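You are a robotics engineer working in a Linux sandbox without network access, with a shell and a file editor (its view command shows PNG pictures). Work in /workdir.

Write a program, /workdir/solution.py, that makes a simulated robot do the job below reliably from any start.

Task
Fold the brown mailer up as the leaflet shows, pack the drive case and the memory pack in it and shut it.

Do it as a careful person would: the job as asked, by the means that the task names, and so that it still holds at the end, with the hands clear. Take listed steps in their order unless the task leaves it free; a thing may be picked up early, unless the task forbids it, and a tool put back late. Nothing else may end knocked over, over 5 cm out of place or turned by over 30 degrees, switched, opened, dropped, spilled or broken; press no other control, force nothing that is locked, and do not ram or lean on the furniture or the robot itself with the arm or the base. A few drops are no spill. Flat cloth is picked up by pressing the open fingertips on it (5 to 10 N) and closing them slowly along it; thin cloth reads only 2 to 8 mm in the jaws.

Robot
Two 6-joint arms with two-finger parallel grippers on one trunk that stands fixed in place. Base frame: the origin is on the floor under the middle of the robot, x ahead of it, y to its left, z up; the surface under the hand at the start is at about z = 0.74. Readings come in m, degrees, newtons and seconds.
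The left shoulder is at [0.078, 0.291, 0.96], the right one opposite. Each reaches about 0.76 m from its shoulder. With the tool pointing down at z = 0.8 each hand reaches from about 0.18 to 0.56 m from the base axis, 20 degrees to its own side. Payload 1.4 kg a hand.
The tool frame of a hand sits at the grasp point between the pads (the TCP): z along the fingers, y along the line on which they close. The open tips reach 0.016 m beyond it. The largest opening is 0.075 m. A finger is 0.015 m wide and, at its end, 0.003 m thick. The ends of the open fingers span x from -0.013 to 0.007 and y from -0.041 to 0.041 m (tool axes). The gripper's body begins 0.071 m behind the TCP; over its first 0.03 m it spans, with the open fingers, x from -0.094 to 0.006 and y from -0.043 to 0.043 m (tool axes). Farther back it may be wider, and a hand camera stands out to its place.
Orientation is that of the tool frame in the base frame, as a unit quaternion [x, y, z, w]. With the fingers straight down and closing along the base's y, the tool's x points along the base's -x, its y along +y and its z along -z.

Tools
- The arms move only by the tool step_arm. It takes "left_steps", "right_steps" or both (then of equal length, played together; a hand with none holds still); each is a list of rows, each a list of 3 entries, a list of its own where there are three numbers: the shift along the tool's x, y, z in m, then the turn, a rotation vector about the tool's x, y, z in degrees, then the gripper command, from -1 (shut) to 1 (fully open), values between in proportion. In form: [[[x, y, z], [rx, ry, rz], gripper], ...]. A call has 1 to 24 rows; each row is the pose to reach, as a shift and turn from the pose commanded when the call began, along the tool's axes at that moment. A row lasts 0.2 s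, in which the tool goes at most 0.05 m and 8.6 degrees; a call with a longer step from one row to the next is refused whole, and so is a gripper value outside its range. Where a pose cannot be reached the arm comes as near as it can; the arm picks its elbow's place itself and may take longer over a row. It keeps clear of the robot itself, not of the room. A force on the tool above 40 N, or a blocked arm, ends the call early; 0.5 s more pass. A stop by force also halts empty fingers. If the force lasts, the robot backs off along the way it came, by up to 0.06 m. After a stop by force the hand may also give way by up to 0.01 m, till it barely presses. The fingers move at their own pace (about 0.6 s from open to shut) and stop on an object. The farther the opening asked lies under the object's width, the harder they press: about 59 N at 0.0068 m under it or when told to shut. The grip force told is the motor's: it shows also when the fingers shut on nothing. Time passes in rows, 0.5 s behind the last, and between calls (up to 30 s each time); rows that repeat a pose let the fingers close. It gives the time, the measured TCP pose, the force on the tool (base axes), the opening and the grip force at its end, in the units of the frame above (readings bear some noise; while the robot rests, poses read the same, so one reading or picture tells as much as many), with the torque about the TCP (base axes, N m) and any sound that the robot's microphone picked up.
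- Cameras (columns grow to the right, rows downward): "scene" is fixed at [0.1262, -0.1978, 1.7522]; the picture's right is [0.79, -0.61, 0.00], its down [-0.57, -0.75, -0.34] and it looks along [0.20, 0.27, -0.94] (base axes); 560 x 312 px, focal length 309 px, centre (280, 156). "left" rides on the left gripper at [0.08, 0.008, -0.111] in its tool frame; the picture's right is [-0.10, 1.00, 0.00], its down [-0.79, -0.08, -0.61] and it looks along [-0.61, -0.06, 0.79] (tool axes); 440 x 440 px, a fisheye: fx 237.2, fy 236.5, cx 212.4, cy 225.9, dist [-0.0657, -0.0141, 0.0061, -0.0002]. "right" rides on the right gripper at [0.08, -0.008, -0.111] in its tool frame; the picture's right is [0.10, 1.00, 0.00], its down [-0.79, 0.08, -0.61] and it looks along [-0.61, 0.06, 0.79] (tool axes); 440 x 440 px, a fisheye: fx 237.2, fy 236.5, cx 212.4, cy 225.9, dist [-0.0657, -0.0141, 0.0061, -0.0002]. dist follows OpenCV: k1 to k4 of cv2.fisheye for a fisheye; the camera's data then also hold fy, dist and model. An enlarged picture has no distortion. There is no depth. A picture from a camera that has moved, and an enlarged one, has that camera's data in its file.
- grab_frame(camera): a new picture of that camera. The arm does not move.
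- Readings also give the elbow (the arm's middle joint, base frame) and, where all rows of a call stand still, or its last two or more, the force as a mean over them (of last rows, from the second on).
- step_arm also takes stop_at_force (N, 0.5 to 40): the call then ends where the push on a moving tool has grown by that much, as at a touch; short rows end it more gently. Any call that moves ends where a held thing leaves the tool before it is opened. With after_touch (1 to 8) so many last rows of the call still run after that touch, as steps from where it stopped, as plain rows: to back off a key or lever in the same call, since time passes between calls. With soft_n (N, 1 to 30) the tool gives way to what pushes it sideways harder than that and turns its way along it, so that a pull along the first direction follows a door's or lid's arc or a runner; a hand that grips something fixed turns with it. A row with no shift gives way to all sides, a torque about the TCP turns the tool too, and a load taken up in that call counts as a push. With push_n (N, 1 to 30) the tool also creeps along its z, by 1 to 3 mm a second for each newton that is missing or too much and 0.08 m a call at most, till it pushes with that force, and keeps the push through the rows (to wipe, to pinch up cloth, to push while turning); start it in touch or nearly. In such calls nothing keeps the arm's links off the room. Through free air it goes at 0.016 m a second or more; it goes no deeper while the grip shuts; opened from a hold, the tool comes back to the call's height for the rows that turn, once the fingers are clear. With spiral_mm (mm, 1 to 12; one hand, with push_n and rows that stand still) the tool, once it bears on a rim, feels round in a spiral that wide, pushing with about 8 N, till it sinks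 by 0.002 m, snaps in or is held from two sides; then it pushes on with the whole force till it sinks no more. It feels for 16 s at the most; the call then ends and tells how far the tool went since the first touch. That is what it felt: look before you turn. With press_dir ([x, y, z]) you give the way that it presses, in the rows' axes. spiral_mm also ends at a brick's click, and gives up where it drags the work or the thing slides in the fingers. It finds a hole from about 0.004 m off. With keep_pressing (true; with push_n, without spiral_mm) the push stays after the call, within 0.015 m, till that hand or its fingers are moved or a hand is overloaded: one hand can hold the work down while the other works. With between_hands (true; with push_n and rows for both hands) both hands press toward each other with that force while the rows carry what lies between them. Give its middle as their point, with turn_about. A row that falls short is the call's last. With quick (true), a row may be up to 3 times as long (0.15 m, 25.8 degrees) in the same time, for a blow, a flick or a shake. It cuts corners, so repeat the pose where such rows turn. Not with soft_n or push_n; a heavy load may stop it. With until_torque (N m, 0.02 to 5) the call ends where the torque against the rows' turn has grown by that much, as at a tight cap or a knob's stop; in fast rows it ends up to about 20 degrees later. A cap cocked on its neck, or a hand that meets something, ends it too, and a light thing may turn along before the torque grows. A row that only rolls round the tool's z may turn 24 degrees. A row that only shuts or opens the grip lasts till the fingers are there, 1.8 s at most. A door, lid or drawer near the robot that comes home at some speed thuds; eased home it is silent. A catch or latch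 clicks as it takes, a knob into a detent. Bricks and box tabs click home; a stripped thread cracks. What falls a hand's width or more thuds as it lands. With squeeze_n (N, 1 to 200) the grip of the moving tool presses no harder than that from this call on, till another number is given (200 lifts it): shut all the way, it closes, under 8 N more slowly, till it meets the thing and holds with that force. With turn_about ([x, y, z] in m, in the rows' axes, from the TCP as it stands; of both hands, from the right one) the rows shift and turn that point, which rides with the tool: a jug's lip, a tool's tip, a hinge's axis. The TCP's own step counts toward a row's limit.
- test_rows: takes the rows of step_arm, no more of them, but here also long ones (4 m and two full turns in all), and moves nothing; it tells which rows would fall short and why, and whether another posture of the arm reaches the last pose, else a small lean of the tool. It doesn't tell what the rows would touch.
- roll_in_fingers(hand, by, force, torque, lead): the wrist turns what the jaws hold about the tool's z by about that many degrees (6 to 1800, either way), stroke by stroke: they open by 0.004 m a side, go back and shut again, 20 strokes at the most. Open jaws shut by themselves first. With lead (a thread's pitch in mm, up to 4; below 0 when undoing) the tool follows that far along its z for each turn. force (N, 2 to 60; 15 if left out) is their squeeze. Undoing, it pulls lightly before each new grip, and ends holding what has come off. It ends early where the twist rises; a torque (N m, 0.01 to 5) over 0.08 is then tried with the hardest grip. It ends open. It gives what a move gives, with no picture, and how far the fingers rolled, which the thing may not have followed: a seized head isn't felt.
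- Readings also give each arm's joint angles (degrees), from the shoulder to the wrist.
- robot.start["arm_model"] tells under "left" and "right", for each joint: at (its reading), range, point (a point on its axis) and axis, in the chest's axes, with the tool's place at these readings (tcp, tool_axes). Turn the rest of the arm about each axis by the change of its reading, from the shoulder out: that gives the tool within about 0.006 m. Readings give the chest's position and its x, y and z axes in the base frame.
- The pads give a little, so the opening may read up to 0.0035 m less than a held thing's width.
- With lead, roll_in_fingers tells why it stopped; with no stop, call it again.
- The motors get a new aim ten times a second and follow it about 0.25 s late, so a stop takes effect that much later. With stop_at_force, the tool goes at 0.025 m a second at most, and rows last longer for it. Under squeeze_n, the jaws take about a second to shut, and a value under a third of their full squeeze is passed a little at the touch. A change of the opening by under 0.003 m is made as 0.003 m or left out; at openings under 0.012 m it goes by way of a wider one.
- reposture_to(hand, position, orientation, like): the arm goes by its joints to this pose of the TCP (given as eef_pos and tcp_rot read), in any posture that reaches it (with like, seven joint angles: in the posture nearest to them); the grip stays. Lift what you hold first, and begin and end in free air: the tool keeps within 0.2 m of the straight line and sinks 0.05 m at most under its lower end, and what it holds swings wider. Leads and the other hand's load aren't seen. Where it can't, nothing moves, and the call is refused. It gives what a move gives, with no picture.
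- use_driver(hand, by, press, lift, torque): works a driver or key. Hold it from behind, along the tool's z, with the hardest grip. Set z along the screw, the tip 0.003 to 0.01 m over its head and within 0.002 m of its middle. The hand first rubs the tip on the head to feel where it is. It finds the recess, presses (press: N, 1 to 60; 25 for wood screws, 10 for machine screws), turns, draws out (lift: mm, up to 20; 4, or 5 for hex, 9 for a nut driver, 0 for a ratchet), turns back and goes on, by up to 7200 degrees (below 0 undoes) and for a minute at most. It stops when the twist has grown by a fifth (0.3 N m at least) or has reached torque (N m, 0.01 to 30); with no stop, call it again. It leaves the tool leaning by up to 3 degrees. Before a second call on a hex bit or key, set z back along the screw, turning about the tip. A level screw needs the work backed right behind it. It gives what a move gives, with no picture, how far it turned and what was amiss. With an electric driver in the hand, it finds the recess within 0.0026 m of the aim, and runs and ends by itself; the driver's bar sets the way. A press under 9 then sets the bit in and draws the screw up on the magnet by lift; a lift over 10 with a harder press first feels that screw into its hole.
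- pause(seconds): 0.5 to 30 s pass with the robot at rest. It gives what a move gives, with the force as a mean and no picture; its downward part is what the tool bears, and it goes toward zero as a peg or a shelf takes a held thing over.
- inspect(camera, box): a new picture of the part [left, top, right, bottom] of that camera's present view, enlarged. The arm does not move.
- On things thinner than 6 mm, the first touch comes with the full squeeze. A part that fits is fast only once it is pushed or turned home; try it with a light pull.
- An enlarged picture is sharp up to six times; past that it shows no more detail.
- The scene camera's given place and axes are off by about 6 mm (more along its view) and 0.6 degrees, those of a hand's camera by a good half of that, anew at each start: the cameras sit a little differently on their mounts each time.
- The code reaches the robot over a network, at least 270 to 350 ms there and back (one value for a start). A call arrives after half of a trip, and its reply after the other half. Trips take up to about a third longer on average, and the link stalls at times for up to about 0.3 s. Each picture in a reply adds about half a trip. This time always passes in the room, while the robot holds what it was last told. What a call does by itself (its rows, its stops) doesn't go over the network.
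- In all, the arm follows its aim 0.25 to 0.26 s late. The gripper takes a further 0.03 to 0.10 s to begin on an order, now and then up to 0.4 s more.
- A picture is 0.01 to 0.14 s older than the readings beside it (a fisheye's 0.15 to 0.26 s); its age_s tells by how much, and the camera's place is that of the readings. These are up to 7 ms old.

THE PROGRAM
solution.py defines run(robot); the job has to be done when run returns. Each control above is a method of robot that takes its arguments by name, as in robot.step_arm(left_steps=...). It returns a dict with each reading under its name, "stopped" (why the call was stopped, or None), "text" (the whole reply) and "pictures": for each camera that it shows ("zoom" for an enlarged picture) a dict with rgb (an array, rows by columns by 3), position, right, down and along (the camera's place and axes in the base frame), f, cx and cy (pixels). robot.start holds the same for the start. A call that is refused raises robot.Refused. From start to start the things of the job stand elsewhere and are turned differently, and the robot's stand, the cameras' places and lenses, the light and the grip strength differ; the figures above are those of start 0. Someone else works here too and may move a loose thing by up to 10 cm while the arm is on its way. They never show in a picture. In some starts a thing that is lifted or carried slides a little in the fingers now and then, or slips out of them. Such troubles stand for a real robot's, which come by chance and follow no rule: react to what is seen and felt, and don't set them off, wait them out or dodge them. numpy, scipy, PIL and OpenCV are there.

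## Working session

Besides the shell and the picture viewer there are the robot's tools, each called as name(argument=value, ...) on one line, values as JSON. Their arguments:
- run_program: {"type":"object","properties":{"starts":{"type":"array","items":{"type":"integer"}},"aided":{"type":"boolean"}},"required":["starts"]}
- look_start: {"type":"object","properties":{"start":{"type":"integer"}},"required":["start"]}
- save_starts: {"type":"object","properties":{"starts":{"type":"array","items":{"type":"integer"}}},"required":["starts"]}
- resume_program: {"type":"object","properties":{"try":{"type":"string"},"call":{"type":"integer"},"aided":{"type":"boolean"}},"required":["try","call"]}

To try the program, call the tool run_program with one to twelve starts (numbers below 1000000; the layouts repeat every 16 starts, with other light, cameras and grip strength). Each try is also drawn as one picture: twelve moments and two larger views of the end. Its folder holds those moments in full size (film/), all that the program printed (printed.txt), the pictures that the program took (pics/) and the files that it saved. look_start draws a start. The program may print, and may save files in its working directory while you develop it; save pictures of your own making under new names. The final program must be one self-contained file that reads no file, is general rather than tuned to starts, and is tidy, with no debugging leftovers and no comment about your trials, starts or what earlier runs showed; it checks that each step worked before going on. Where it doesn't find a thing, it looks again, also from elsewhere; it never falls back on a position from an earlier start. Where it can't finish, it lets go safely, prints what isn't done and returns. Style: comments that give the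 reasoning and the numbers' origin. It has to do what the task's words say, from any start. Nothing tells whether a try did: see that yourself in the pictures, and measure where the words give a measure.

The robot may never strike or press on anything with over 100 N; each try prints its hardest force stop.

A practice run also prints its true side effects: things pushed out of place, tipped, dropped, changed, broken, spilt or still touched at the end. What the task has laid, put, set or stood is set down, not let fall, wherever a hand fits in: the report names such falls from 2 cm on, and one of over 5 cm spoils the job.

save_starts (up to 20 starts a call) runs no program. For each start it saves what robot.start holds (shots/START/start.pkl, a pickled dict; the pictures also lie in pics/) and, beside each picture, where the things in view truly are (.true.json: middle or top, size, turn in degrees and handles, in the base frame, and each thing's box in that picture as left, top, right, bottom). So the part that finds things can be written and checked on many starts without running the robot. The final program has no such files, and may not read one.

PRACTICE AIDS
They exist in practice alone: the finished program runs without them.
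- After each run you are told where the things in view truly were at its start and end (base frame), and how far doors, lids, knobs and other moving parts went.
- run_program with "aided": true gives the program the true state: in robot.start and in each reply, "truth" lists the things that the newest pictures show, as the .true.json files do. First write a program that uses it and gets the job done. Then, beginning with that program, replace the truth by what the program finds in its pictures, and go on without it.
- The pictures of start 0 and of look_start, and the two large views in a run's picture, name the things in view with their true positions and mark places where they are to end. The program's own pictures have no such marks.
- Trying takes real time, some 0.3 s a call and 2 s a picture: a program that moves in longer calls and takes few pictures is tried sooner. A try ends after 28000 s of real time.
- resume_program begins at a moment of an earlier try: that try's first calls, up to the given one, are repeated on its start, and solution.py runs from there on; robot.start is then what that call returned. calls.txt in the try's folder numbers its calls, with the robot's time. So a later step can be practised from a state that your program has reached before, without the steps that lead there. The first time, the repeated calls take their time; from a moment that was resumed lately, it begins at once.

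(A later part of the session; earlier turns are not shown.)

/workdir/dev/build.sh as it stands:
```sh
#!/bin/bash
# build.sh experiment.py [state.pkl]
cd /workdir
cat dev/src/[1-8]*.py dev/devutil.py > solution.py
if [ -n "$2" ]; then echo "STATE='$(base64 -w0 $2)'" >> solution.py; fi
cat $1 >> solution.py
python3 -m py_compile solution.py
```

```bash
cd /workdir && cat dev/src/72_walls.py dev/devutil.py
```

```text
# ------------------------------------------------------------------ front and back wall

class Walls(Work):
    """Leaflet, step 2.

    Flat card offers nothing to take hold of. So one pad first bends a side up by its edge; the
    hand tips the blank by that side, and a finger of the other hand goes under the lid.
    """
    RIDGE = 160.0                           # where a side's inner wall bends away from the outer one
    PAD = np.array([0, 38.1, TIP])          # the end of a pad of the open hand
    MIDDLE = pose((50, 0, 0))               # the middle of the flat blank
    FRONT_SPOT = (-76, 62)                  # where the flat front wall is held down

    def flat_place(self):
        """Where to lay the blank: its front wall on the table, its flap clear of the leaflet.

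        Near the robot it is turned more, which keeps the left hand off the robot's stand.
        """
        def room(place):
            F, table = on_table(*place), self.table
            return min(table.at(table.inside, apply(F, (*self.FRONT_SPOT, 0)))[0] - 18,
                       table.at(table.leaflet, apply(F, RIM[0])).min() - 12, 8) - 0.05 * abs(place[0] - 380)

        return max(((x, 0, np.interp(x, (325, 378), (-38, -15))) for x in range(325, 435, 5)), key=room)

    def creased_place(self):
        """With the lid off the table, there is room to come at the front wall from outside."""
        x = self.flat_place()[0]
        return max(x, 368), 0, np.interp(x, (330, 375), (-22, -12))

    def drag_frames(self, goal):
        """The blank's frames on its way to `goal`; it has come to its place before it has turned."""
        A, B = self.box.frame @ self.MIDDLE, on_table(*goal) @ self.MIDDLE
        mm, deg = apart(A, B)
        n = int(max(mm / 8, 1) * max(1, deg / 50) + deg / 3)
        return [pose(blend(A, B, min(1, f * max(1, deg / 50)))[:3, 3], blend(A, B, f)[:3, :3]) @ inv(self.MIDDLE)
                for f in np.linspace(0, 1, n + 1)]

    def drag(self, goal):
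        """Slide the blank toward `goal` under a fingertip of each hand, by 50 degrees at most."""
        frames = [F for F in self.drag_frames(goal) if apart(F, self.box.frame)[1] < 51]
        across = frames[len(frames) // 2][1, :3]        # the base's y, halfway, in the blank's axes
        paths = {}
        for side, arm in self.arm.items():
            tips = [apply(F, 85 * side * across + THICK * Z) for F in frames]
            poses = [hand(tip, -20 * side, 18, np.interp(tip[0], (300, 480), (-90, -45)) * side) for tip in tips]
            over, end = shifted(poses[0], 30 * Z), poses[-1]
            self.go(side, over, SHUT)
            path = [(T, 3 * unit(b - a + 1e-9) - 6 * Z) for T, a, b in zip(poses[1:], tips, tips[1:])]
            paths[arm] = (stroke(over, poses[0], 7) + [(poses[0], -6 * Z)] * 2 + path
                          + [path[-1], (end, -3 * Z), end] + stroke(end, shifted(end, 80 * Z), 20))
        self.rig.move(paths)
        self.box.place = place_of(frames[-1])

    def slide(self, goal, within):
        for _ in range(12):
            mm, deg = apart(self.box.frame, on_table(*goal))
            if mm < within and deg < within / 2.5:
                return
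            self.drag(goal)
            self.look()
        raise Failed("the mailer could not be slid into place")

    def open_side(self, side, top, push):
        """Bend a flat side's inner wall up by the friction of one pad on its edge."""
        rig, arm = self.rig, self.arm[side]

        def at(deg, extra=0.0):
            v, z = polar(59.8 + extra, deg)
            return self.box.hand(side, (0, self.RIDGE + v, z), 0, 5, -90, self.PAD)

        def load(deg, radial, lift):
            return self.way(side, rot(X, deg) @ (0, -radial, lift))

        self.come_down(side, at(0, 7), 2.5, OPEN)
        path = [(T, -2.5 * Z) for T in stroke(arm.goal, at(0), 3)]
        path += [(at(0), load(0, f, -2.5)) for f in steps(0, push, 1.5)]
        path += [(at(a), load(a, push, min(2, 0.5 + a / 15))) for a in steps(0, top, 5)]
        rig.move({arm: path})
        note(self, arm, 'top', self.PAD)  # dbg
        # Go back with the card as it springs, so that the pad does not slip off under load.
        back = top - 36
        path = [(at(a), load(a, push, 0)) for a in steps(top, back, 9)]
        path += [(at(back), load(back, f, 0)) for f in steps(push, 0, 2.5)]
        rig.move({arm: path + [at(back, e) for e in (8, 20, 35)]})

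    def pinch_side(self, side, lean=56):
        """Take a side's bent-up inner wall by its faces; the lower finger skims the table."""
        v, z = polar(30, 90 - lean)
        T = self.box.hand(side, (0, self.RIDGE + v, z + 1), 0, lean, -90)
        T = T @ pose(TIP * Z, rot(-Y, 18)) @ pose(-TIP * Z)     # swung in the card's plane, for reach
        before = shifted(T, self.way(side, (-12, 42, -3)))
        over = shifted(before, 30 * Z)
        self.rig.move({self.arm[side]: self.reach(side, over, grip_for(26)) + stroke(over, before, 8)
                       + stroke(before, T, 8) + [(T, NO_LOAD, SHUT)] * 5})
        self.pinched(side, "the side wall")

    def lid_finger(self, deg, r, hinge=54):
        """The right hand's shut fingers behind the lid, which stands at `deg` to the table."""
        u, z = polar(r, deg)
        du, dz = polar(7, deg - 90)
        toward, lean = np.interp(deg, (0, 100), (-75, -98)), np.interp(deg, (60, 110), (78, 60))
        return self.box.hand(-1, (hinge + u + du, 47, z + dz), toward + 90, lean, toward)

    def get_under_lid(self):
        """Tip the blank by its left side, and let it down again on the right hand's fingers."""
        rig, left, right = self.rig, self.rig.left, self.rig.right
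        flat = left.goal
        high = self.tipped(np.array([-48, -220, 0]), 9.5, 15) @ flat
        rested = self.tipped(np.array([-115, 0, 0]), 0, 10) @ flat
        under = self.lid_finger(11, 289, -54)
        beside = shifted(under, self.way(-1, (0, 50, 0)))
        self.go(-1, shifted(beside, self.way(-1, (0, 30, 50))), SHUT)
        rig.move({left: stroke(flat, high, 12)})
        rig.move({right: stroke(right.goal, beside, 20) + stroke(beside, under, 12)})
        rig.move({left: stroke(high, rested, 8)})
        self.let_go(1, 45)
        self.rise(1, 50)

    def crease_front(self, top=80):
        """Hold the front wall down and raise all the rest, which breaks the front crease."""
        rig, left, right = self.rig, self.rig.left, self.rig.right
        self.hold_floor(1, self.FRONT_SPOT, -88, 28, -55, 20)
        rig.move({right: [self.lid_finger(a, 289, -54) for a in steps(10, top, 4)]})
        self.dwell(4)
        note(self, right, top)  # dbg
        rig.move({right: [self.lid_finger(a, 289, -54) for a in steps(top, 12, 6)]})
        # The wall springs up under the finger, which goes with it and then off its edge.
        T = left.goal
        path = [(T, -f * Z) for f in (15, 11, 7, 4)]
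        for a in steps(0, 45, 7):
            u, z = polar(22, a)
            path.append((shifted(T, self.way(1, (22 - u, 0, z))), -3 * (1 - a / 45) * Z))
        rig.move({left: path + stroke(path[-1][0], shifted(path[-1][0], self.way(1, (10, 0, 50))), 15)})

    def crease_back(self, top=65):
        """Hold the floor down and raise the lid, which breaks the back crease."""
        rig, right = self.rig, self.rig.right
        self.hold_floor(1, (-10, 0), -90, 25, -80, 16)
        rig.move({right: [self.lid_finger(a, 181) for a in steps(19, top, 4)]})
        self.dwell(3)
        note(self, right, top)  # dbg
        rig.move({right: [self.lid_finger(a, 181) for a in steps(top, top - 42, 6)]})
        rig.move({right: stroke(right.goal, shifted(right.goal, self.way(-1, (15, 75, 0))), 15)})

    def force_on(self, arm, T, way, first, most, travel):
        """Press harder along `way` till the fingertips have got `travel` mm on; then ease off."""
        start, force = arm.tip(), first
        while force < most and (arm.tip() - start) @ way < travel:
            force += 1
            self.rig.move({arm: [(T, force * way)] * 2})
        note(self, arm, f'force {force} {(arm.tip() - start) @ way:.1f}')  # dbg
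        self.rig.move({arm: [(T, (force - 1) * way)]})
        return force - 1

    def front_finger(self, deg, r=47):
        """The left hand's shut fingers against the outside of the front wall."""
        u, z = polar(r, deg)
        du, dz = polar(3, deg - 90)
        return self.box.hand(1, (-54 - u - du, 55, z + dz), -90, 35, np.interp(deg, (50, 110), (-50, -85)))

    def overfold_front(self, extra):
        """Fold the front wall till its ears meet the sides, at 138 degrees, and `extra` degrees on."""
        rig, left = self.rig, self.rig.left
        now, top = self.box.fold["front"], 138

        def push(a, f):
            return self.front_finger(a), self.way(1, rot(Y, a) @ (0, 0, f))

        start = max(now - 24, 14)
        before = shifted(self.front_finger(start), self.way(1, (-22, 5, 0)))
        rig.move({left: self.reach(1, before, SHUT) + stroke(before, self.front_finger(start), 8)})
        rig.move({left: [push(a, min(4.5, (a - now + 12) / 10)) for a in steps(start, top, 7)]
                  + [push(top, f) for f in (5.5, 6.5, 6.5)]})
        note(self, left, top)  # dbg
        force = self.force_on(left, *push(top, 1), 6.5, 18, extra * 47 * DEG)
        self.dwell(8)
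        note(self, left, 'dwelt')  # dbg
        rig.move({left: [push(top, f) for f in steps(force, 3, 3)] + [push(a, 0) for a in steps(top, 62, 10)]})
        self.rise(1, 30)

    def back_finger(self, deg):
        return self.lid_finger(deg, np.interp(deg, (90, 135), (181, 70)))

    def overfold_back(self, extra):
        """The same for the back wall; the finger slides down the lid, whose own crease must not give."""
        rig, right = self.rig, self.rig.right
        now, top = min(self.box.fold["back"], 85), 138

        def push(a, f):
            return self.back_finger(a), self.way(1, rot(-Y, a * 1.1) @ (0, 0, f))

        first = self.back_finger(now - 9)
        beside = shifted(first, self.way(-1, (0, 70, 0)))
        rig.move({right: self.reach(-1, beside, SHUT) + stroke(beside, first, 15)})
        rig.move({right: [push(a, np.interp(a, (now, 90, 135), (0, 1.3, 3.3)))
                          for a in (*steps(now - 9, 90, 5), *steps(90, top, 3))] + [push(top, 4.5)] * 2})
        note(self, right, top)  # dbg
        force = self.force_on(right, *push(top, 1), 4.5, 14, extra * 70 * DEG)
        self.dwell(8)
        note(self, right, 'dwelt')  # dbg
        rig.move({right: [push(top, f) for f in steps(force, 1, 3)] + [push(a, 0) for a in steps(top, 72, 5)]})
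        rig.move({right: stroke(right.goal, shifted(right.goal, self.way(-1, (10, 110, 0))), 20)})

    def crease(self):
        """Break both creases, so that the front wall and the lid stand off the table."""
        box = self.box
        if self.again:
            box.fold["floor"] = 0
            self.review("front", "back", ("inner", 1))
        self.slide(self.flat_place(), 8)
        self.stand_by(1)
        self.hold_floor(-1, (8, 15), -55, 20, -110, 20)
        self.look()
        if box.fold["inner", 1] < 7:
            # Bent farther than this, its crease would be too soft to take the ridge along later.
            self.open_side(1, 56 + 4 * self.again, 7 + self.again)
            box.fold["top", 1] = 4
            self.look({("inner", 1): 14})
            require(box.fold["inner", 1] > 6, "the side did not come up")
        self.pinch_side(1)
        self.rise(-1, 60)
        self.get_under_lid()
        box.pivot = -115 if box.fold["front"] < 15 else -54
        self.look({"floor": 10, ("inner", 1): 17})
        require(box.fold["floor"] > 5 or box.fold["back"] > 15, "the finger did not get under the lid")
        self.crease_front()
        box.pivot = -54
        self.look({"floor": 12, "front": 40})
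        require(box.fold["front"] > 18, "the front crease did not give")
        self.crease_back()
        box.fold.update(floor=0, back=30)
        self.stand_by(-1)
        self.rise(1, 70)
        self.look({"front": 32, "back": 28})
        require(box.fold["back"] > 15, "the back crease did not give")

    def overbend(self, wall):
        """9 degrees past the ears' touch leave a wall at 87; one that fell short gets more."""
        return 9 + 3 * self.again * (self.box.fold[wall] > 70)

    def stand_front(self):
        box = self.box
        if self.again:
            self.review("front")
        self.slide(self.creased_place(), 14)
        self.go(1, box.hand(1, (-90, 140, 100), -80, 30, -70))
        self.hold_floor(-1, (20, 15), -30, 30, -95, 24)
        self.review("front")
        self.overfold_front(self.overbend("front"))
        self.look({"front": 86, ("front ear", 1): -10, ("front ear", -1): -10})
        self.rise(-1, 30)
        require(box.fold["front"] > 80, "the front wall does not stand")

    def stand_back(self):
        box = self.box
        if self.again:
            self.review("back")
        self.go(-1, box.hand(-1, (60, 190, 130), 0, 50, -90))
        self.hold_floor(1, (0, 145), 0, 32, -73, 24)
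        self.review("back")
        self.overfold_back(self.overbend("back"))
        self.rise(1, 70)
        self.look({"front": 86, "back": 86, ("back ear", 1): -10, ("back ear", -1): -10})
        require(box.fold["back"] > 82, "the back wall does not stand")      # else its ears jam the ridge


# ---- development helpers
import pickle, base64, sys, zlib
np.set_printoptions(precision=1,suppress=True,linewidth=200)
def tname(k):
    if isinstance(k,tuple): return 'brown mailer '+('left ' if k[1]>0 else 'right ')+{'outer':'outer wall','top':'wall top','inner':'inner wall','wing':'lid wing'}.get(k[0],k[0])
    return 'brown mailer '+{'front':'front wall','back':'back wall','flap':'tuck flap'}.get(k,k)
def short(k): return (k[0].replace('front ear','fe').replace('back ear','be')+('L' if k[1]>0 else 'R')) if isinstance(k,tuple) else k
def truth_of(r): return {t['name']:t for t in r.get('truth',[])}
class D: G=None; T={}; fresh={}; seen={}; n=0; t=0; calls=0
def saw(r):
    T=truth_of(r); D.T.update(T); D.fresh.update(T); D.t=r.get('t',D.t)
def changes(T):
    new=[k for k in PANELS if tname(k) in T and abs(T[tname(k)]['now']-D.seen.get(k,0))>1.9]
    D.seen.update({k:T[tname(k)]['now'] for k in new})
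    return ' '.join(f"{short(k)}={D.seen[k]:.0f}" for k in new)
def true_frame(T):
    m=T.get('brown mailer')
    if not m: return None
    A=[(0,0)];B=[m['centre'][:2]]
    for k,p in (('front',(-54,0)),('back',(54,0)),(('outer',1),(0,93)),(('outer',-1),(0,-93))):
        if tname(k) in T: A.append(p);B.append(T[tname(k)]['pivot'][:2])
    A=np.array(A,float);B=np.array(B)*1000; a=A-A.mean(0);b=B-B.mean(0); y0=(m['yaw']+90)*DEG
    yaw=np.degrees(np.arctan2((a[:,0]*b[:,1]-a[:,1]*b[:,0]).sum()+8000*np.sin(y0),(a*b).sum()+8000*np.cos(y0)))
    return on_table(*(B.mean(0)-rot(Z,yaw)[:2,:2]@A.mean(0)),yaw)
def true_state(T):
    F=true_frame(T)
    if F is None or D.G is None: return None,{}
    return place_of(D.G@F),{'floor':T['brown mailer']['tilt'],**{k:T[tname(k)]['now'] for k in PANELS if tname(k) in T}}
def packed(views): return [dict(lens={**v.lens,'rgb':cv2.imencode('.png',v.rgb)[1]},camera=v.camera,open=np.packbits(v.open)) for v in views]
def unpacked(vs):
    out=[]
    for d in vs:
        v=View({**d['lens'],'rgb':cv2.imdecode(d['lens']['rgb'],1)},d['camera']); v.open=np.unpackbits(d['open'])[:v.open.size].reshape(v.open.shape)>0; out.append(v)
    return out
def print(*a,**k):
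    import builtins
    with open('out.txt','a') as f: builtins.print(*a,**k,file=f)
    if a and str(a[0]).startswith(('Trouble','Not','The mailer','Calibrating')): builtins.print(*a,**k)
def surveyed(place,views):
    F=true_frame(D.T)
    if F is not None: D.G=on_table(*place)@inv(F); print('G',place-place_of(F))
    pickle.dump(dict(views=packed(views),place=place,truth=D.T,G=D.G),open('survey.pkl','wb')); D.fresh={}
def keep(w,name):
    print(f'--- {name} t={D.t:.0f} call {D.calls}')
    t=w.table
    d=dict(arms=[a.__dict__ for a in w.rig.arms],fix=w.rig.scene_fix,lens={**w.rig.scene.lens,'rgb':None},box=w.box.__dict__,items=[i.__dict__ for i in w.items],G=D.G,
           top=np.packbits(t.top),leaf=np.packbits(t.leaflet==0),points=np.float32(t.points),holder=w.holder and w.holder.side,in_hand=w.in_hand)
    open(name+'.pkl','wb').write(zlib.compress(pickle.dumps(d)))
def restore(robot,blob,cls=None):
    d=pickle.loads(zlib.decompress(base64.b64decode(blob)))
    def new(c,x): o=c.__new__(c); o.__dict__.update(x); return o
    rig=new(Rig,dict(robot=robot,arms=[new(Arm,x) for x in d['arms']],clicks=0,carrying=None,scene_fix=d['fix'],scene=View({**d['lens'],'rgb':np.zeros((312,560,3),np.uint8)})))
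    rig.left,rig.right=rig.arms; D.G=d['G']
    if robot: rig.take(robot.start)
    p=Plan(); un=lambda b:np.unpackbits(b)[:p.shape[0]*p.shape[1]].reshape(p.shape)>0
    table=new(Table,dict(plan=p,top=un(d['top']),inside=p.distance(~un(d['top'])),leaflet=p.distance(un(d['leaf'])),points=d['points']))
    w=Job(rig); w.box,w.table,w.items=new(Mailer,d['box']),table,[new(Item,{'packed':None,**x}) for x in d['items']]
    w.holder,w.in_hand=d['holder'] and w.arm[d['holder']],d['in_hand']
    return w
def trouble():
    import traceback
    print('  TROUBLE at',[f.name for f in traceback.extract_tb(sys.exc_info()[2])][1:-1],'call',D.calls)
def resume(robot,name,count=99):
    w=restore(robot,STATE); S=w.agenda(); i=[s[1].__name__+''.join('LR'[a<0] for a in s[2:]) for s in S].index(name); w.do(S[i:i+count]); return w
def note(w,arm,label,pt=(0,0,TIP)):
    print('  ',label,apply(inv(w.box.frame),apply(arm.loaded_pose(),pt)),np.round(w.box.frame[:3,:3].T@arm.force),changes(truth_of(w.rig.reply)))
def true_item(name):
    t=D.T.get(name)
    if t and D.G is not None: return place_of(D.G@on_table(t['centre'][0]*1000,t['centre'][1]*1000,t['yaw']))
def item_error(w,item,place):
    p=true_item(item.name)
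    if p is not None: return np.r_[(place-p)[:2],wrap(place[2]-p[2],180)]
def dump_item(w,item,view,label):
    D.m=getattr(D,'m',0)+1
    pickle.dump(dict(views=packed([view]),name=item.name,label=label,box=w.box.__dict__,place=true_item(item.name),truth=D.T.get(item.name)),open(f'item{D.m:02d}.pkl','wb'))
def in_box(w):
    for it in w.items:
        p=true_item(it.name)
        if p is not None: print('  in box',it.name,place_of(inv(D.G@true_frame(D.T))@on_table(*p)),D.T[it.name]['centre'][2],D.T[it.name]['tilt'])
USE_TRUTH=False
fit_really=globals().get('fit_mailer')
def fit_mailer(box,views,folds,*a,**k):
    D.n+=1; place,fold=true_state(D.fresh); was=box.place.copy(); f=sys._getframe(2)
    label=f"{type(f.f_locals.get('self')).__name__}.{f.f_code.co_name}+{f.f_lineno-f.f_code.co_firstlineno}"
    pickle.dump(dict(views=packed(views),box=box.__dict__,folds=folds,place=place,fold=fold,label=label,truth=D.fresh,G=D.G),open(f'look{D.n:02d}.pkl','wb'))
    try: out=fit_really(box,views,folds,*a,**k)
    except Failed:
        print('NOT RECOGNISED',box.quality[0]); out=dict.fromkeys(folds,0)
        if not USE_TRUTH: raise
    seen=' '.join(f"{short(k)}:{box.fold[k]:.0f}"+(f"({box.fold[k]-fold[k]:+.0f})" if k in fold else '') for k in folds)
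    print(f'L{D.n}',label,box.place,'' if place is None else f'err {box.place-place}',seen,'q',getattr(box,'quality',[0])[0],'|',changes(D.fresh))
    if USE_TRUTH and place is not None:
        box.place=place; box.fold.update({k:v for k,v in fold.items() if k!='floor' or k in folds})
    D.fresh={}
    return out
class Counted:
    def __init__(s,r): s.r=r; s.start=r.start; s.Refused=r.Refused
    def __getattr__(s,n):
        def call(**k):
            D.calls+=1; r=getattr(s.r,n)(**k); D.t=r.get('t',D.t)
            f=sys._getframe(1); names=[]
            while f and len(names)<6: names.append(f.f_code.co_name); f=f.f_back
            open('log.txt','a').write(f"#{D.calls} {n} {names} {[(a,len(b) if isinstance(b,list) else b) for a,b in k.items()]}\n{r['text'][:1500] if n=='step_arm' else ''}\n"); return r
        return call
run_really=run
def run(robot):
    try: run_really(Counted(robot))
    except Failed as e:
        import traceback,builtins
        for p in (print,builtins.print): p('FAILED',e,[f.name for f in traceback.extract_tb(e.__traceback__)][2:-1])
```

```bash
cd /workdir && cp -r dev/src dev/src_086 && dev/build.sh dev/x0.py && wc -l solution.py
```

```text
2483 solution.py
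```

run_program(starts=[108,111,114,103,105,110], aided=true)

```text
start 108: the program ran to its end; ended at 825 s after 421 calls; force stops 0; side effects: none; picture: runs/086_start108/film.png
truly, at the start (base frame, m): brown mailer middle [0.459, -0.015, 0.741], turned -79.0 degrees; drive case middle [0.56, 0.254, 0.748], turned -172.0 degrees; brown mailer inside top [0.462, -0.014, 0.743], turned -79.0 degrees; memory pack middle [0.519, -0.3, 0.748], turned -61.0 degrees; brown mailer left inner wall middle [0.422, 0.173, 0.741], turned to 0.0 degrees (shut 90.0, open 0.0); brown mailer right inner wall middle [0.495, -0.202, 0.741], turned to 0.0 degrees (shut 90.0, open 0.0); brown mailer right front ear middle [0.398, -0.142, 0.741], turned to -0.0 degrees (shut 90.0, open 0.0); brown mailer left wall top middle [0.429, 0.14, 0.741], turned to 0.0 degrees (shut 90.0, open 0.0); brown mailer right wall top middle [0.488, -0.17, 0.741], turned to 0.0 degrees (shut 90.0, open 0.0)
truly, at the end (base frame, m): brown mailer middle [0.48, -0.041, 0.741], turned -77.0 degrees; drive case middle [0.485, -0.018, 0.751], turned -77.0 degrees; brown mailer inside top [0.484, -0.04, 0.743], turned -77.0 degrees; memory pack middle [0.49, -0.093, 0.751], turned 13.0 degrees; brown mailer right wall top middle [0.5, -0.129, 0.802], turned to 93.8 degrees (shut 90.0, open 0.0); brown mailer right outer wall middle [0.5, -0.132, 0.772], turned to 89.6 degrees (shut 90.0, open 0.0); brown mailer right inner wall middle [0.499, -0.125, 0.772], turned to 85.6 degrees (shut 90.0, open 0.0); brown mailer right lid wing middle [0.557, -0.131, 0.855], turned to -0.9 degrees (shut 90.0, open 0.0); brown mailer left lid wing middle [0.511, 0.073, 0.855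], turned to 0.2 degrees (shut 90.0, open 0.0); brown mailer left wall top middle [0.46, 0.047, 0.803], turned to 80.5 degrees (shut 90.0, open 0.0); brown mailer left outer wall middle [0.46, 0.05, 0.772], turned to 89.6 degrees (shut 90.0, open 0.0); brown mailer left inner wall middle [0.461, 0.043, 0.774], turned to 98.8 degrees (shut 90.0, open 0.0); brown mailer front wall middle [0.428, -0.053, 0.772], turned to 90.5 degrees (shut 90.0, open 0.0); brown mailer lid middle [0.533, -0.029, 0.855], turned to 0.3 degrees (shut 90.0, open 0.0); brown mailer tuck flap middle [0.534, -0.029, 0.934], turned to 0.2 degrees (shut 90.0, open 0.0); brown mailer back wall middle [0.533, -0.029, 0.772], turned to 89.5 degrees (shut 90.0, open 0.0)
truly, parts that move: brown mailer left inner wall turns from 90 (shut) to 0 (open) degrees: 0 at the start, 0 to 110.7 on the way, 98.8 at the end; brown mailer right inner wall turns from 90 (shut) to 0 (open) degrees: 0 at the start, 0 to 109.5 on the way, 85.6 at the end; brown mailer right front ear turns from 90 (shut) to 0 (open) degrees: -0 at the start, -24.6 to 144.3 on the way, 89.5 at the end; brown mailer left wall top turns from 90 (shut) to 0 (open) degrees: 0 at the start, 0 to 98.1 on the way, 80.5 at the end; brown mailer right wall top turns from 90 (shut) to 0 (open) degrees: 0 at the start, 0 to 99.7 on the way, 93.8 at the end; brown mailer right outer wall turns from 90 (shut) to 0 (open) degrees: -0 at the start, -0 to 90.5 on the way, 89.6 at the end; brown mailer left front ear turns from 90 (shut) to 0 (open) degrees: -0 at the start, -24.6 to 145.3 on the way, 89.5 at the end; brown mailer left outer wall turns from 90 (shut) to 0 (open) degrees: -0 at the start, -0.1 to 90.4 on the way, 89.6 at the end
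Trouble in packing the drive case: the left hand has no free way.
Trouble in packing the drive case: the left hand has no free way.
Trouble in folding the flap: the right hand has no free way.
Trouble in folding the flap: the right hand has no free way.
Trouble in folding the flap: the right hand has no free way.
Trouble in folding the flap: the right hand has no free way.
Not done: folding the flap, folding the left wing, folding the right wing, shutting the lid.

start 111: the program ran to its end; ended at 698 s after 369 calls; force stops 0; side effects: none; picture: runs/086_start111/film.png
truly, at the start (base frame, m): brown mailer middle [0.358, -0.137, 0.741], turned -48.0 degrees; drive case middle [0.315, 0.313, 0.748], turned -173.0 degrees; brown mailer inside top [0.361, -0.135, 0.743], turned -48.0 degrees; memory pack middle [0.293, -0.359, 0.748], turned 133.0 degrees; brown mailer left inner wall middle [0.23, 0.005, 0.741], turned to 0.0 degrees (shut 90.0, open 0.0); brown mailer left wall top middle [0.252, -0.02, 0.741], turned to 0.0 degrees (shut 90.0, open 0.0); brown mailer front wall middle [0.295, -0.193, 0.741], turned to 0.0 degrees (shut 90.0, open 0.0); brown mailer left outer wall middle [0.275, -0.045, 0.741], turned to -0.0 degrees (shut 90.0, open 0.0); brown mailer right front ear middle [0.372, -0.277, 0.741], turned to -0.0 degrees (shut 90.0, open 0.0); brown mailer left back ear middle [0.344, 0.003, 0.741], turned to 0.0 degrees (shut 90.0, open 0.0); brown mailer right outer wall middle [0.44, -0.23, 0.741], turned to -0.0 degrees (shut 90.0, open 0.0); brown mailer left front ear middle [0.22, -0.108, 0.741], turned to -0.0 degrees (shut 90.0, open 0.0); brown mailer right wall top middle [0.463, -0.255, 0.741],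 turned to 0.0 degrees (shut 90.0, open 0.0); brown mailer left lid wing middle [0.413, 0.052, 0.741], turned to 0.0 degrees (shut 90.0, open 0.0); brown mailer right inner wall middle [0.485, -0.28, 0.741], turned to 0.0 degrees (shut 90.0, open 0.0); brown mailer back wall middle [0.421, -0.081, 0.741], turned to -0.0 degrees (shut 90.0, open 0.0)
truly, at the end (base frame, m): brown mailer middle [0.417, -0.002, 0.741], turned -89.0 degrees; drive case middle [0.315, 0.313, 0.748], turned -173.0 degrees; brown mailer inside top [0.421, -0.001, 0.743], turned -89.0 degrees; memory pack middle [0.293, -0.359, 0.748], turned 133.0 degrees; brown mailer left wall top middle [0.414, 0.13, 0.793], turned to 36.4 degrees (shut 90.0, open 0.0); brown mailer right inner wall middle [0.422, -0.193, 0.742], turned to -0.1 degrees (shut 90.0, open 0.0); brown mailer left lid wing middle [0.479, 0.104, 0.855], turned to 1.3 degrees (shut 90.0, open 0.0); brown mailer right wall top middle [0.421, -0.159, 0.742], turned to 0.0 degrees (shut 90.0, open 0.0); brown mailer left inner wall middle [0.415, 0.101, 0.806], turned to 72.8 degrees (shut 90.0, open 0.0); brown mailer right lid wing middle [0.484, -0.105, 0.855], turned to 0.0 degrees (shut 90.0, open 0.0); brown mailer left outer wall middle [0.415, 0.111, 0.766], turned to 51.6 degrees (shut 90.0, open 0.0); brown mailer right front ear middle [0.36, -0.116, 0.77], turned to -10.9 degrees (shut 90.0, open 0.0); brown mailer right outer wall middle [0.42, -0.126, 0.742], turned to 0.1 degrees (shut 90.0, open 0.0); brown mailer right back ear middle [0.481, -0.114, 0.77], turned to -9.5 degrees (shut 90.0, open 0.0); brown mailer left front ear middle [0.383, 0.09, 0.772], turned to 84.4 degrees (shut 90.0, open 0.0); brown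 mailer lid middle [0.481, 0.0, 0.855], turned to 1.0 degrees (shut 90.0, open 0.0)
truly, parts that move: brown mailer left inner wall turns from 90 (shut) to 0 (open) degrees: 0 at the start, 0 to 122.6 on the way, 72.8 at the end; brown mailer left wall top turns from 90 (shut) to 0 (open) degrees: 0 at the start, 0 to 64.7 on the way, 36.4 at the end; brown mailer front wall turns from 90 (shut) to 0 (open) degrees: 0 at the start, 0 to 145.3 on the way, 86.9 at the end; brown mailer left outer wall turns from 90 (shut) to 0 (open) degrees: -0 at the start, -0.1 to 90.5 on the way, 51.6 at the end; brown mailer right front ear turns from 90 (shut) to 0 (open) degrees: -0 at the start, -24.7 to 1.3 on the way, -10.9 at the end; brown mailer left back ear turns from 90 (shut) to 0 (open) degrees: 0 at the start, -23.1 to 132.6 on the way, 82.2 at the end; brown mailer right outer wall turns from 90 (shut) to 0 (open) degrees: -0 at the start, -0 to 0.8 on the way, 0.1 at the end; brown mailer left front ear turns from 90 (shut) to 0 (open) degrees: -0 at the start, -24.7 to 144.2 on the way, 84.4 at the end
Trouble in closing the left side: the side wall did not close round the ears.
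Trouble in closing the left side: the side wall did not close round the ears.
Trouble in closing the left side: the side wall did not close round the ears.
Trouble in closing the left side: the tabs did not click.
Not done: closing the left side, folding the right ears in, closing the right side, pressing the sides home, packing the memory pack, packing the drive case, folding the flap, folding the left wing, folding the right wing, shutting the lid.

start 114: the program ran to its end; ended at 1032 s after 515 calls; force stops 0; side effects: none; picture: runs/086_start114/film.png
truly, at the start (base frame, m): brown mailer middle [0.499, -0.13, 0.741], turned 33.0 degrees; drive case middle [0.515, 0.312, 0.748], turned -113.0 degrees; brown mailer inside top [0.497, -0.127, 0.743], turned 33.0 degrees; memory pack middle [0.518, -0.355, 0.748], turned -94.0 degrees; brown mailer tuck flap middle [0.363, 0.076, 0.741], turned to -0.0 degrees (shut 90.0, open 0.0); brown mailer lid middle [0.407, 0.01, 0.741], turned to -0.0 degrees (shut 90.0, open 0.0); brown mailer left lid wing middle [0.32, -0.048, 0.741], turned to 0.0 degrees (shut 90.0, open 0.0); brown mailer right lid wing middle [0.494, 0.068, 0.741], turned to 0.0 degrees (shut 90.0, open 0.0); brown mailer back wall middle [0.452, -0.059, 0.741], turned to -0.0 degrees (shut 90.0, open 0.0); brown mailer left back ear middle [0.358, -0.123, 0.741], turned to 0.0 degrees (shut 90.0, open 0.0); brown mailer right back ear middle [0.548, 0.002, 0.741], turned to 0.0 degrees (shut 90.0, open 0.0); brown mailer left outer wall middle [0.396, -0.198, 0.741], turned to -0.0 degrees (shut 90.0, open 0.0); brown mailer right outer wall middle [0.603, -0.062, 0.741], turned to -0.0 degrees (shut 90.0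, open 0.0); brown mailer left inner wall middle [0.34, -0.235, 0.741], turned to 0.0 degrees (shut 90.0, open 0.0); brown mailer left wall top middle [0.367, -0.217, 0.741], turned to 0.0 degrees (shut 90.0, open 0.0); brown mailer left front ear middle [0.45, -0.262, 0.741], turned to -0.0 degrees (shut 90.0, open 0.0)
truly, at the end (base frame, m): brown mailer middle [0.517, 0.046, 0.741], turned -107.0 degrees; drive case middle [0.54, 0.263, 0.748], turned 166.0 degrees; brown mailer inside top [0.521, 0.045, 0.743], turned -107.0 degrees; memory pack middle [0.512, 0.017, 0.751], turned 162.0 degrees; brown mailer left wall top middle [0.543, 0.132, 0.803], turned to 80.8 degrees (shut 90.0, open 0.0); brown mailer left outer wall middle [0.544, 0.135, 0.772], turned to 89.6 degrees (shut 90.0, open 0.0); brown mailer left inner wall middle [0.542, 0.129, 0.774], turned to 98.4 degrees (shut 90.0, open 0.0); brown mailer left lid wing middle [0.598, 0.131, 0.855], turned to -0.6 degrees (shut 90.0, open 0.0); brown mailer front wall middle [0.465, 0.061, 0.772], turned to 90.3 degrees (shut 90.0, open 0.0); brown mailer right lid wing middle [0.538, -0.069, 0.855], turned to -0.8 degrees (shut 90.0, open 0.0); brown mailer right wall top middle [0.491, -0.04, 0.803], turned to 81.2 degrees (shut 90.0, open 0.0); brown mailer right outer wall middle [0.49, -0.044, 0.772], turned to 89.6 degrees (shut 90.0, open 0.0); brown mailer right inner wall middle [0.492, -0.037, 0.774], turned to 98.0 degrees (shut 90.0, open 0.0); brown mailer lid middle [0.567, 0.031, 0.855], turned to 1.1 degrees (shut 90.0, open 0.0); brown mailer tuck flap middle [0.566, 0.031, 0.934], turned to 0.4 degrees (shut 90.0, open 0.0); brown mailer back wall middle [0.569, 0.03, 0.772], turned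 to 90.1 degrees (shut 90.0, open 0.0)
truly, parts that move: brown mailer tuck flap turns from 90 (shut) to 0 (open) degrees: -0 at the start, -0 to 0.4 on the way, 0.4 at the end; brown mailer lid turns from 90 (shut) to 0 (open) degrees: -0 at the start, -0.6 to 10.5 on the way, 1.1 at the end; brown mailer left lid wing turns from 90 (shut) to 0 (open) degrees: 0 at the start, -0.6 to 3.8 on the way, -0.6 at the end; brown mailer right lid wing turns from 90 (shut) to 0 (open) degrees: 0 at the start, -3.1 to 0 on the way, -0.8 at the end; brown mailer back wall turns from 90 (shut) to 0 (open) degrees: -0 at the start, -0.1 to 146.4 on the way, 90.1 at the end; brown mailer left back ear turns from 90 (shut) to 0 (open) degrees: 0 at the start, -24.1 to 140.5 on the way, 89.5 at the end; brown mailer right back ear turns from 90 (shut) to 0 (open) degrees: 0 at the start, -24.1 to 141.8 on the way, 89.5 at the end; brown mailer left outer wall turns from 90 (shut) to 0 (open) degrees: -0 at the start, -0.1 to 90.4 on the way, 89.6 at the end
Trouble in pressing the sides home: something is in the right hand's way.
Trouble in packing the memory pack: the right hand does not reach [505.  42. 763.].
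Trouble in packing the drive case: something is in the left hand's way.
Trouble in packing the drive case: something is in the left hand's way.
Trouble in packing the drive case: the right hand has no free way.
Trouble in packing the drive case: something is in the left hand's way.
Not done: packing the drive case, folding the flap, folding the left wing, folding the right wing, shutting the lid.

start 103: the program ran to its end; ended at 819 s after 412 calls; force stops 0; side effects: none; picture: runs/086_start103/film.png
truly, at the start (base frame, m): brown mailer middle [0.348, -0.015, 0.741], turned -97.0 degrees; drive case middle [0.354, 0.273, 0.748], turned 0.0 degrees; brown mailer inside top [0.352, -0.016, 0.743], turned -97.0 degrees; memory pack middle [0.382, -0.293, 0.748], turned -162.0 degrees; brown mailer left inner wall middle [0.373, 0.174, 0.741], turned to 0.0 degrees (shut 90.0, open 0.0); brown mailer left wall top middle [0.369, 0.142, 0.741], turned to 0.0 degrees (shut 90.0, open 0.0); brown mailer right wall top middle [0.328, -0.172, 0.741], turned to 0.0 degrees (shut 90.0, open 0.0); brown mailer right outer wall middle [0.332, -0.138, 0.741], turned to -0.0 degrees (shut 90.0, open 0.0); brown mailer right inner wall middle [0.323, -0.205, 0.741], turned to 0.0 degrees (shut 90.0, open 0.0); brown mailer right back ear middle [0.416, -0.139, 0.741], turned to 0.0 degrees (shut 90.0, open 0.0); brown mailer left outer wall middle [0.364, 0.108, 0.741], turned to -0.0 degrees (shut 90.0, open 0.0); brown mailer left front ear middle [0.28, 0.109, 0.741], turned to -0.0 degrees (shut 90.0, open 0.0); brown mailer right front ear middle [0.251, -0.117, 0.741], turned to -0.0 degrees (shut 90.0, open 0.0); brown mailer left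 back ear middle [0.445, 0.087, 0.741], turned to 0.0 degrees (shut 90.0, open 0.0); brown mailer right lid wing middle [0.501, -0.14, 0.741], turned to 0.0 degrees (shut 90.0, open 0.0); brown mailer back wall middle [0.432, -0.026, 0.741], turned to -0.0 degrees (shut 90.0, open 0.0)
truly, at the end (base frame, m): brown mailer middle [0.381, 0.023, 0.795], turned -101.0 degrees; drive case middle [0.311, 0.293, 0.748], turned -10.0 degrees; brown mailer inside top [0.383, 0.023, 0.791], turned -101.0 degrees; memory pack middle [0.528, -0.131, 0.748], turned -121.0 degrees; brown mailer left outer wall middle [0.429, 0.109, 0.795], turned to 89.6 degrees (shut 90.0, open 0.0); brown mailer left inner wall middle [0.429, 0.102, 0.795], turned to 98.7 degrees (shut 90.0, open 0.0); brown mailer right wall top middle [0.425, -0.077, 0.795], turned to 79.9 degrees (shut 90.0, open 0.0); brown mailer right outer wall middle [0.394, -0.074, 0.795], turned to 89.6 degrees (shut 90.0, open 0.0); brown mailer right lid wing middle [0.473, -0.1, 0.742], turned to 0.1 degrees (shut 90.0, open 0.0); brown mailer left lid wing middle [0.513, 0.105, 0.742], turned to 0.0 degrees (shut 90.0, open 0.0); brown mailer front wall middle [0.411, 0.018, 0.85], turned to 89.5 degrees (shut 90.0, open 0.0); brown mailer back wall middle [0.411, 0.018, 0.742], turned to 90.2 degrees (shut 90.0, open 0.0); brown mailer lid middle [0.493, 0.002, 0.742], turned to 0.1 degrees (shut 90.0, open 0.0); brown mailer tuck flap middle [0.57, -0.013, 0.742], turned to 0.7 degrees (shut 90.0, open 0.0); mailer leaflet middle [0.75, 0.055, 0.873], turned -84.0 degrees
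truly, parts that move: brown mailer left inner wall turns from 90 (shut) to 0 (open) degrees: 0 at the start, 0 to 109.8 on the way, 98.7 at the end; brown mailer left wall top turns from 90 (shut) to 0 (open) degrees: 0 at the start, 0 to 98.1 on the way, 80.5 at the end; brown mailer right wall top turns from 90 (shut) to 0 (open) degrees: 0 at the start, 0 to 99.8 on the way, 79.9 at the end; brown mailer right outer wall turns from 90 (shut) to 0 (open) degrees: -0 at the start, -0 to 90.5 on the way, 89.6 at the end; brown mailer right inner wall turns from 90 (shut) to 0 (open) degrees: 0 at the start, 0 to 107.2 on the way, 99.3 at the end; brown mailer right back ear turns from 90 (shut) to 0 (open) degrees: 0 at the start, -25 to 140.3 on the way, 89.5 at the end; brown mailer left outer wall turns from 90 (shut) to 0 (open) degrees: -0 at the start, -0.1 to 90.4 on the way, 89.6 at the end; brown mailer left front ear turns from 90 (shut) to 0 (open) degrees: -0 at the start, -25 to 144.4 on the way, 89.5 at the end
Trouble in packing the memory pack: the mailer was not recognised.
Trouble in packing the memory pack: something is in the right hand's way.
Trouble in packing the memory pack: the mailer was not recognised.
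Trouble in packing the memory pack: the mailer was not recognised.
Not done: packing the memory pack, packing the drive case, folding the flap, folding the left wing, folding the right wing, shutting the lid.

start 105: the program ran to its end; ended at 979 s after 491 calls; force stops 0; side effects: none; picture: runs/086_start105/film.png
truly, at the start (base frame, m): brown mailer middle [0.341, -0.098, 0.741], turned -129.0 degrees; drive case middle [0.426, 0.233, 0.748], turned 14.0 degrees; brown mailer inside top [0.344, -0.101, 0.743], turned -129.0 degrees; memory pack middle [0.328, -0.467, 0.748], turned -17.0 degrees; brown mailer right back ear middle [0.333, -0.239, 0.741], turned to 0.0 degrees (shut 90.0, open 0.0); brown mailer left front ear middle [0.348, 0.042, 0.741], turned to -0.0 degrees (shut 90.0, open 0.0); brown mailer right outer wall middle [0.262, -0.194, 0.741], turned to -0.0 degrees (shut 90.0, open 0.0); brown mailer front wall middle [0.276, -0.045, 0.741], turned to 0.0 degrees (shut 90.0, open 0.0); brown mailer right wall top middle [0.241, -0.221, 0.741], turned to 0.0 degrees (shut 90.0, open 0.0); brown mailer right lid wing middle [0.405, -0.286, 0.741], turned to 0.0 degrees (shut 90.0, open 0.0); brown mailer right inner wall middle [0.22, -0.246, 0.741], turned to 0.0 degrees (shut 90.0, open 0.0); brown mailer back wall middle [0.406, -0.152, 0.741], turned to -0.0 degrees (shut 90.0, open 0.0); brown mailer left outer wall middle [0.419, -0.002, 0.741], turned to -0.0 degrees (shut 90.0, open 0.0); brown mailer lid middle [0.47, -0.204, 0.741], turned to -0.0 degrees (shut 90.0, open 0.0); brown mailer right front ear middle [0.204, -0.134, 0.741], turned to -0.0 degrees (shut 90.0, open 0.0); brown mailer left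 wall top middle [0.441, 0.024, 0.741], turned to 0.0 degrees (shut 90.0, open 0.0)
truly, at the end (base frame, m): brown mailer right wall top middle [0.432, -0.092, 0.803], turned to 86.6 degrees (shut 90.0, open 0.0); brown mailer left wall top middle [0.401, 0.085, 0.803], turned to 80.6 degrees (shut 90.0, open 0.0); brown mailer right outer wall middle [0.432, -0.096, 0.772], turned to 89.6 degrees (shut 90.0, open 0.0); brown mailer right lid wing middle [0.431, -0.085, 0.778], turned to 88.2 degrees (shut 90.0, open 0.0); brown mailer left outer wall middle [0.4, 0.089, 0.772], turned to 89.6 degrees (shut 90.0, open 0.0); brown mailer left inner wall middle [0.401, 0.082, 0.774], turned to 98.7 degrees (shut 90.0, open 0.0); brown mailer left lid wing middle [0.403, 0.078, 0.778], turned to 89.0 degrees (shut 90.0, open 0.0); brown mailer lid middle [0.417, -0.004, 0.8], turned to 91.2 degrees (shut 90.0, open 0.0); brown mailer tuck flap middle [0.366, -0.012, 0.771], turned to 88.4 degrees (shut 90.0, open 0.0); brown mailer front wall middle [0.363, -0.013, 0.772], turned to 89.2 degrees (shut 90.0, open 0.0); brown mailer back wall middle [0.469, 0.006, 0.772], turned to 91.2 degrees (shut 90.0, open 0.0); mailer leaflet middle [0.723, -0.141, 0.873], turned -98.0 degrees
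truly, parts that move: brown mailer right back ear turns from 90 (shut) to 0 (open) degrees: 0 at the start, -23 to 139 on the way, 89.5 at the end; brown mailer left front ear turns from 90 (shut) to 0 (open) degrees: -0 at the start, -23.1 to 143.1 on the way, 89.5 at the end; brown mailer right outer wall turns from 90 (shut) to 0 (open) degrees: -0 at the start, -0 to 90.4 on the way, 89.6 at the end; brown mailer front wall turns from 90 (shut) to 0 (open) degrees: 0 at the start, 0 to 144.7 on the way, 89.2 at the end; brown mailer right wall top turns from 90 (shut) to 0 (open) degrees: 0 at the start, 0 to 99.6 on the way, 86.6 at the end; brown mailer right lid wing turns from 90 (shut) to 0 (open) degrees: 0 at the start, -14.9 to 147.9 on the way, 88.2 at the end; brown mailer right inner wall turns from 90 (shut) to 0 (open) degrees: 0 at the start, 0 to 107.2 on the way, 93.5 at the end; brown mailer back wall turns from 90 (shut) to 0 (open) degrees: -0 at the start, -0.1 to 146.1 on the way, 91.2 at the end
Trouble in folding the right wing: the right hand has no free way.
The mailer is folded, packed and shut.

start 110: the program ran to its end; ended at 648 s after 328 calls; force stops 0; side effects: none; picture: runs/086_start110/film.png
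truly, at the start (base frame, m): brown mailer middle [0.34, -0.059, 0.741], turned -136.0 degrees; drive case middle [0.331, 0.363, 0.748], turned 44.0 degrees; brown mailer inside top [0.343, -0.061, 0.743], turned -136.0 degrees; memory pack middle [0.355, -0.35, 0.748], turned 66.0 degrees; brown mailer right back ear middle [0.316, -0.197, 0.741], turned to 0.0 degrees (shut 90.0, open 0.0); brown mailer left front ear middle [0.365, 0.08, 0.741], turned to -0.0 degrees (shut 90.0, open 0.0); brown mailer right lid wing middle [0.381, -0.252, 0.741], turned to 0.0 degrees (shut 90.0, open 0.0); brown mailer back wall middle [0.399, -0.12, 0.741], turned to -0.0 degrees (shut 90.0, open 0.0); brown mailer right outer wall middle [0.251, -0.145, 0.741], turned to -0.0 degrees (shut 90.0, open 0.0); brown mailer front wall middle [0.282, 0.002, 0.741], turned to 0.0 degrees (shut 90.0, open 0.0); brown mailer lid middle [0.456, -0.179, 0.741], turned to -0.0 degrees (shut 90.0, open 0.0); brown mailer right wall top middle [0.227, -0.168, 0.741], turned to 0.0 degrees (shut 90.0, open 0.0); brown mailer right inner wall middle [0.203, -0.191, 0.741], turned to 0.0 degrees (shut 90.0, open 0.0); brown mailer left outer wall middle [0.43, 0.027, 0.741], turned to -0.0 degrees (shut 90.0, open 0.0); brown mailer left wall top middle [0.454, 0.051, 0.741], turned to 0.0 degrees (shut 90.0, open 0.0); brown mailer left inner wall middle [0.478, 0.074, 0.741], turned to 0.0 degrees (shut 90.0, open 0.0)
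truly, at the end (base frame, m): brown mailer middle [0.477, 0.014, 0.787], turned -95.0 degrees; drive case middle [0.331, 0.363, 0.748], turned 44.0 degrees; memory pack middle [0.344, -0.379, 0.748], turned 10.0 degrees; brown mailer left outer wall middle [0.512, 0.105, 0.803], turned to 89.6 degrees (shut 90.0, open 0.0); brown mailer left inner wall middle [0.512, 0.098, 0.804], turned to 98.6 degrees (shut 90.0, open 0.0); brown mailer right outer wall middle [0.495, -0.081, 0.803], turned to 89.6 degrees (shut 90.0, open 0.0); brown mailer left wall top middle [0.538, 0.099, 0.819], turned to 80.7 degrees (shut 90.0, open 0.0); brown mailer right wall top middle [0.521, -0.08, 0.819], turned to 79.8 degrees (shut 90.0, open 0.0); brown mailer right lid wing middle [0.593, -0.101, 0.8], turned to 0.4 degrees (shut 90.0, open 0.0); brown mailer front wall middle [0.475, 0.015, 0.848], turned to 90.3 degrees (shut 90.0, open 0.0); brown mailer left lid wing middle [0.611, 0.107, 0.8], turned to 0.7 degrees (shut 90.0, open 0.0); brown mailer back wall middle [0.532, 0.009, 0.757], turned to 89.4 degrees (shut 90.0, open 0.0); brown mailer lid middle [0.602, 0.003, 0.8], turned to 0.7 degrees (shut 90.0, open 0.0); brown mailer tuck flap middle [0.669, -0.003, 0.842], turned to 1.2 degrees (shut 90.0, open 0.0); mailer leaflet middle [0.727, -0.068, 0.873], turned -92.0 degrees
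truly, parts that move: brown mailer right back ear turns from 90 (shut) to 0 (open) degrees: 0 at the start, -23.2 to 142 on the way, 89.5 at the end; brown mailer left front ear turns from 90 (shut) to 0 (open) degrees: -0 at the start, -24.8 to 143.4 on the way, 89.5 at the end; brown mailer right lid wing turns from 90 (shut) to 0 (open) degrees: 0 at the start, -1.9 to 0.4 on the way, 0.4 at the end; brown mailer back wall turns from 90 (shut) to 0 (open) degrees: -0 at the start, -0.2 to 146.1 on the way, 89.4 at the end; brown mailer right outer wall turns from 90 (shut) to 0 (open) degrees: -0 at the start, -0.2 to 90.4 on the way, 89.6 at the end; brown mailer front wall turns from 90 (shut) to 0 (open) degrees: 0 at the start, 0 to 145.3 on the way, 90.3 at the end; brown mailer lid turns from 90 (shut) to 0 (open) degrees: -0 at the start, -0 to 10.4 on the way, 0.7 at the end; brown mailer right wall top turns from 90 (shut) to 0 (open) degrees: 0 at the start, 0 to 99.9 on the way, 79.8 at the end
Trouble in pressing the sides home: something is in the right hand's way.
Trouble in pressing the sides home: a side has come open.
Trouble in pressing the sides home: a side has come open.
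Trouble in pressing the sides home: a side has come open.
Not done: pressing the sides home, packing the memory pack, packing the drive case, folding the flap, folding the left wing, folding the right wing, shutting the lid.
```

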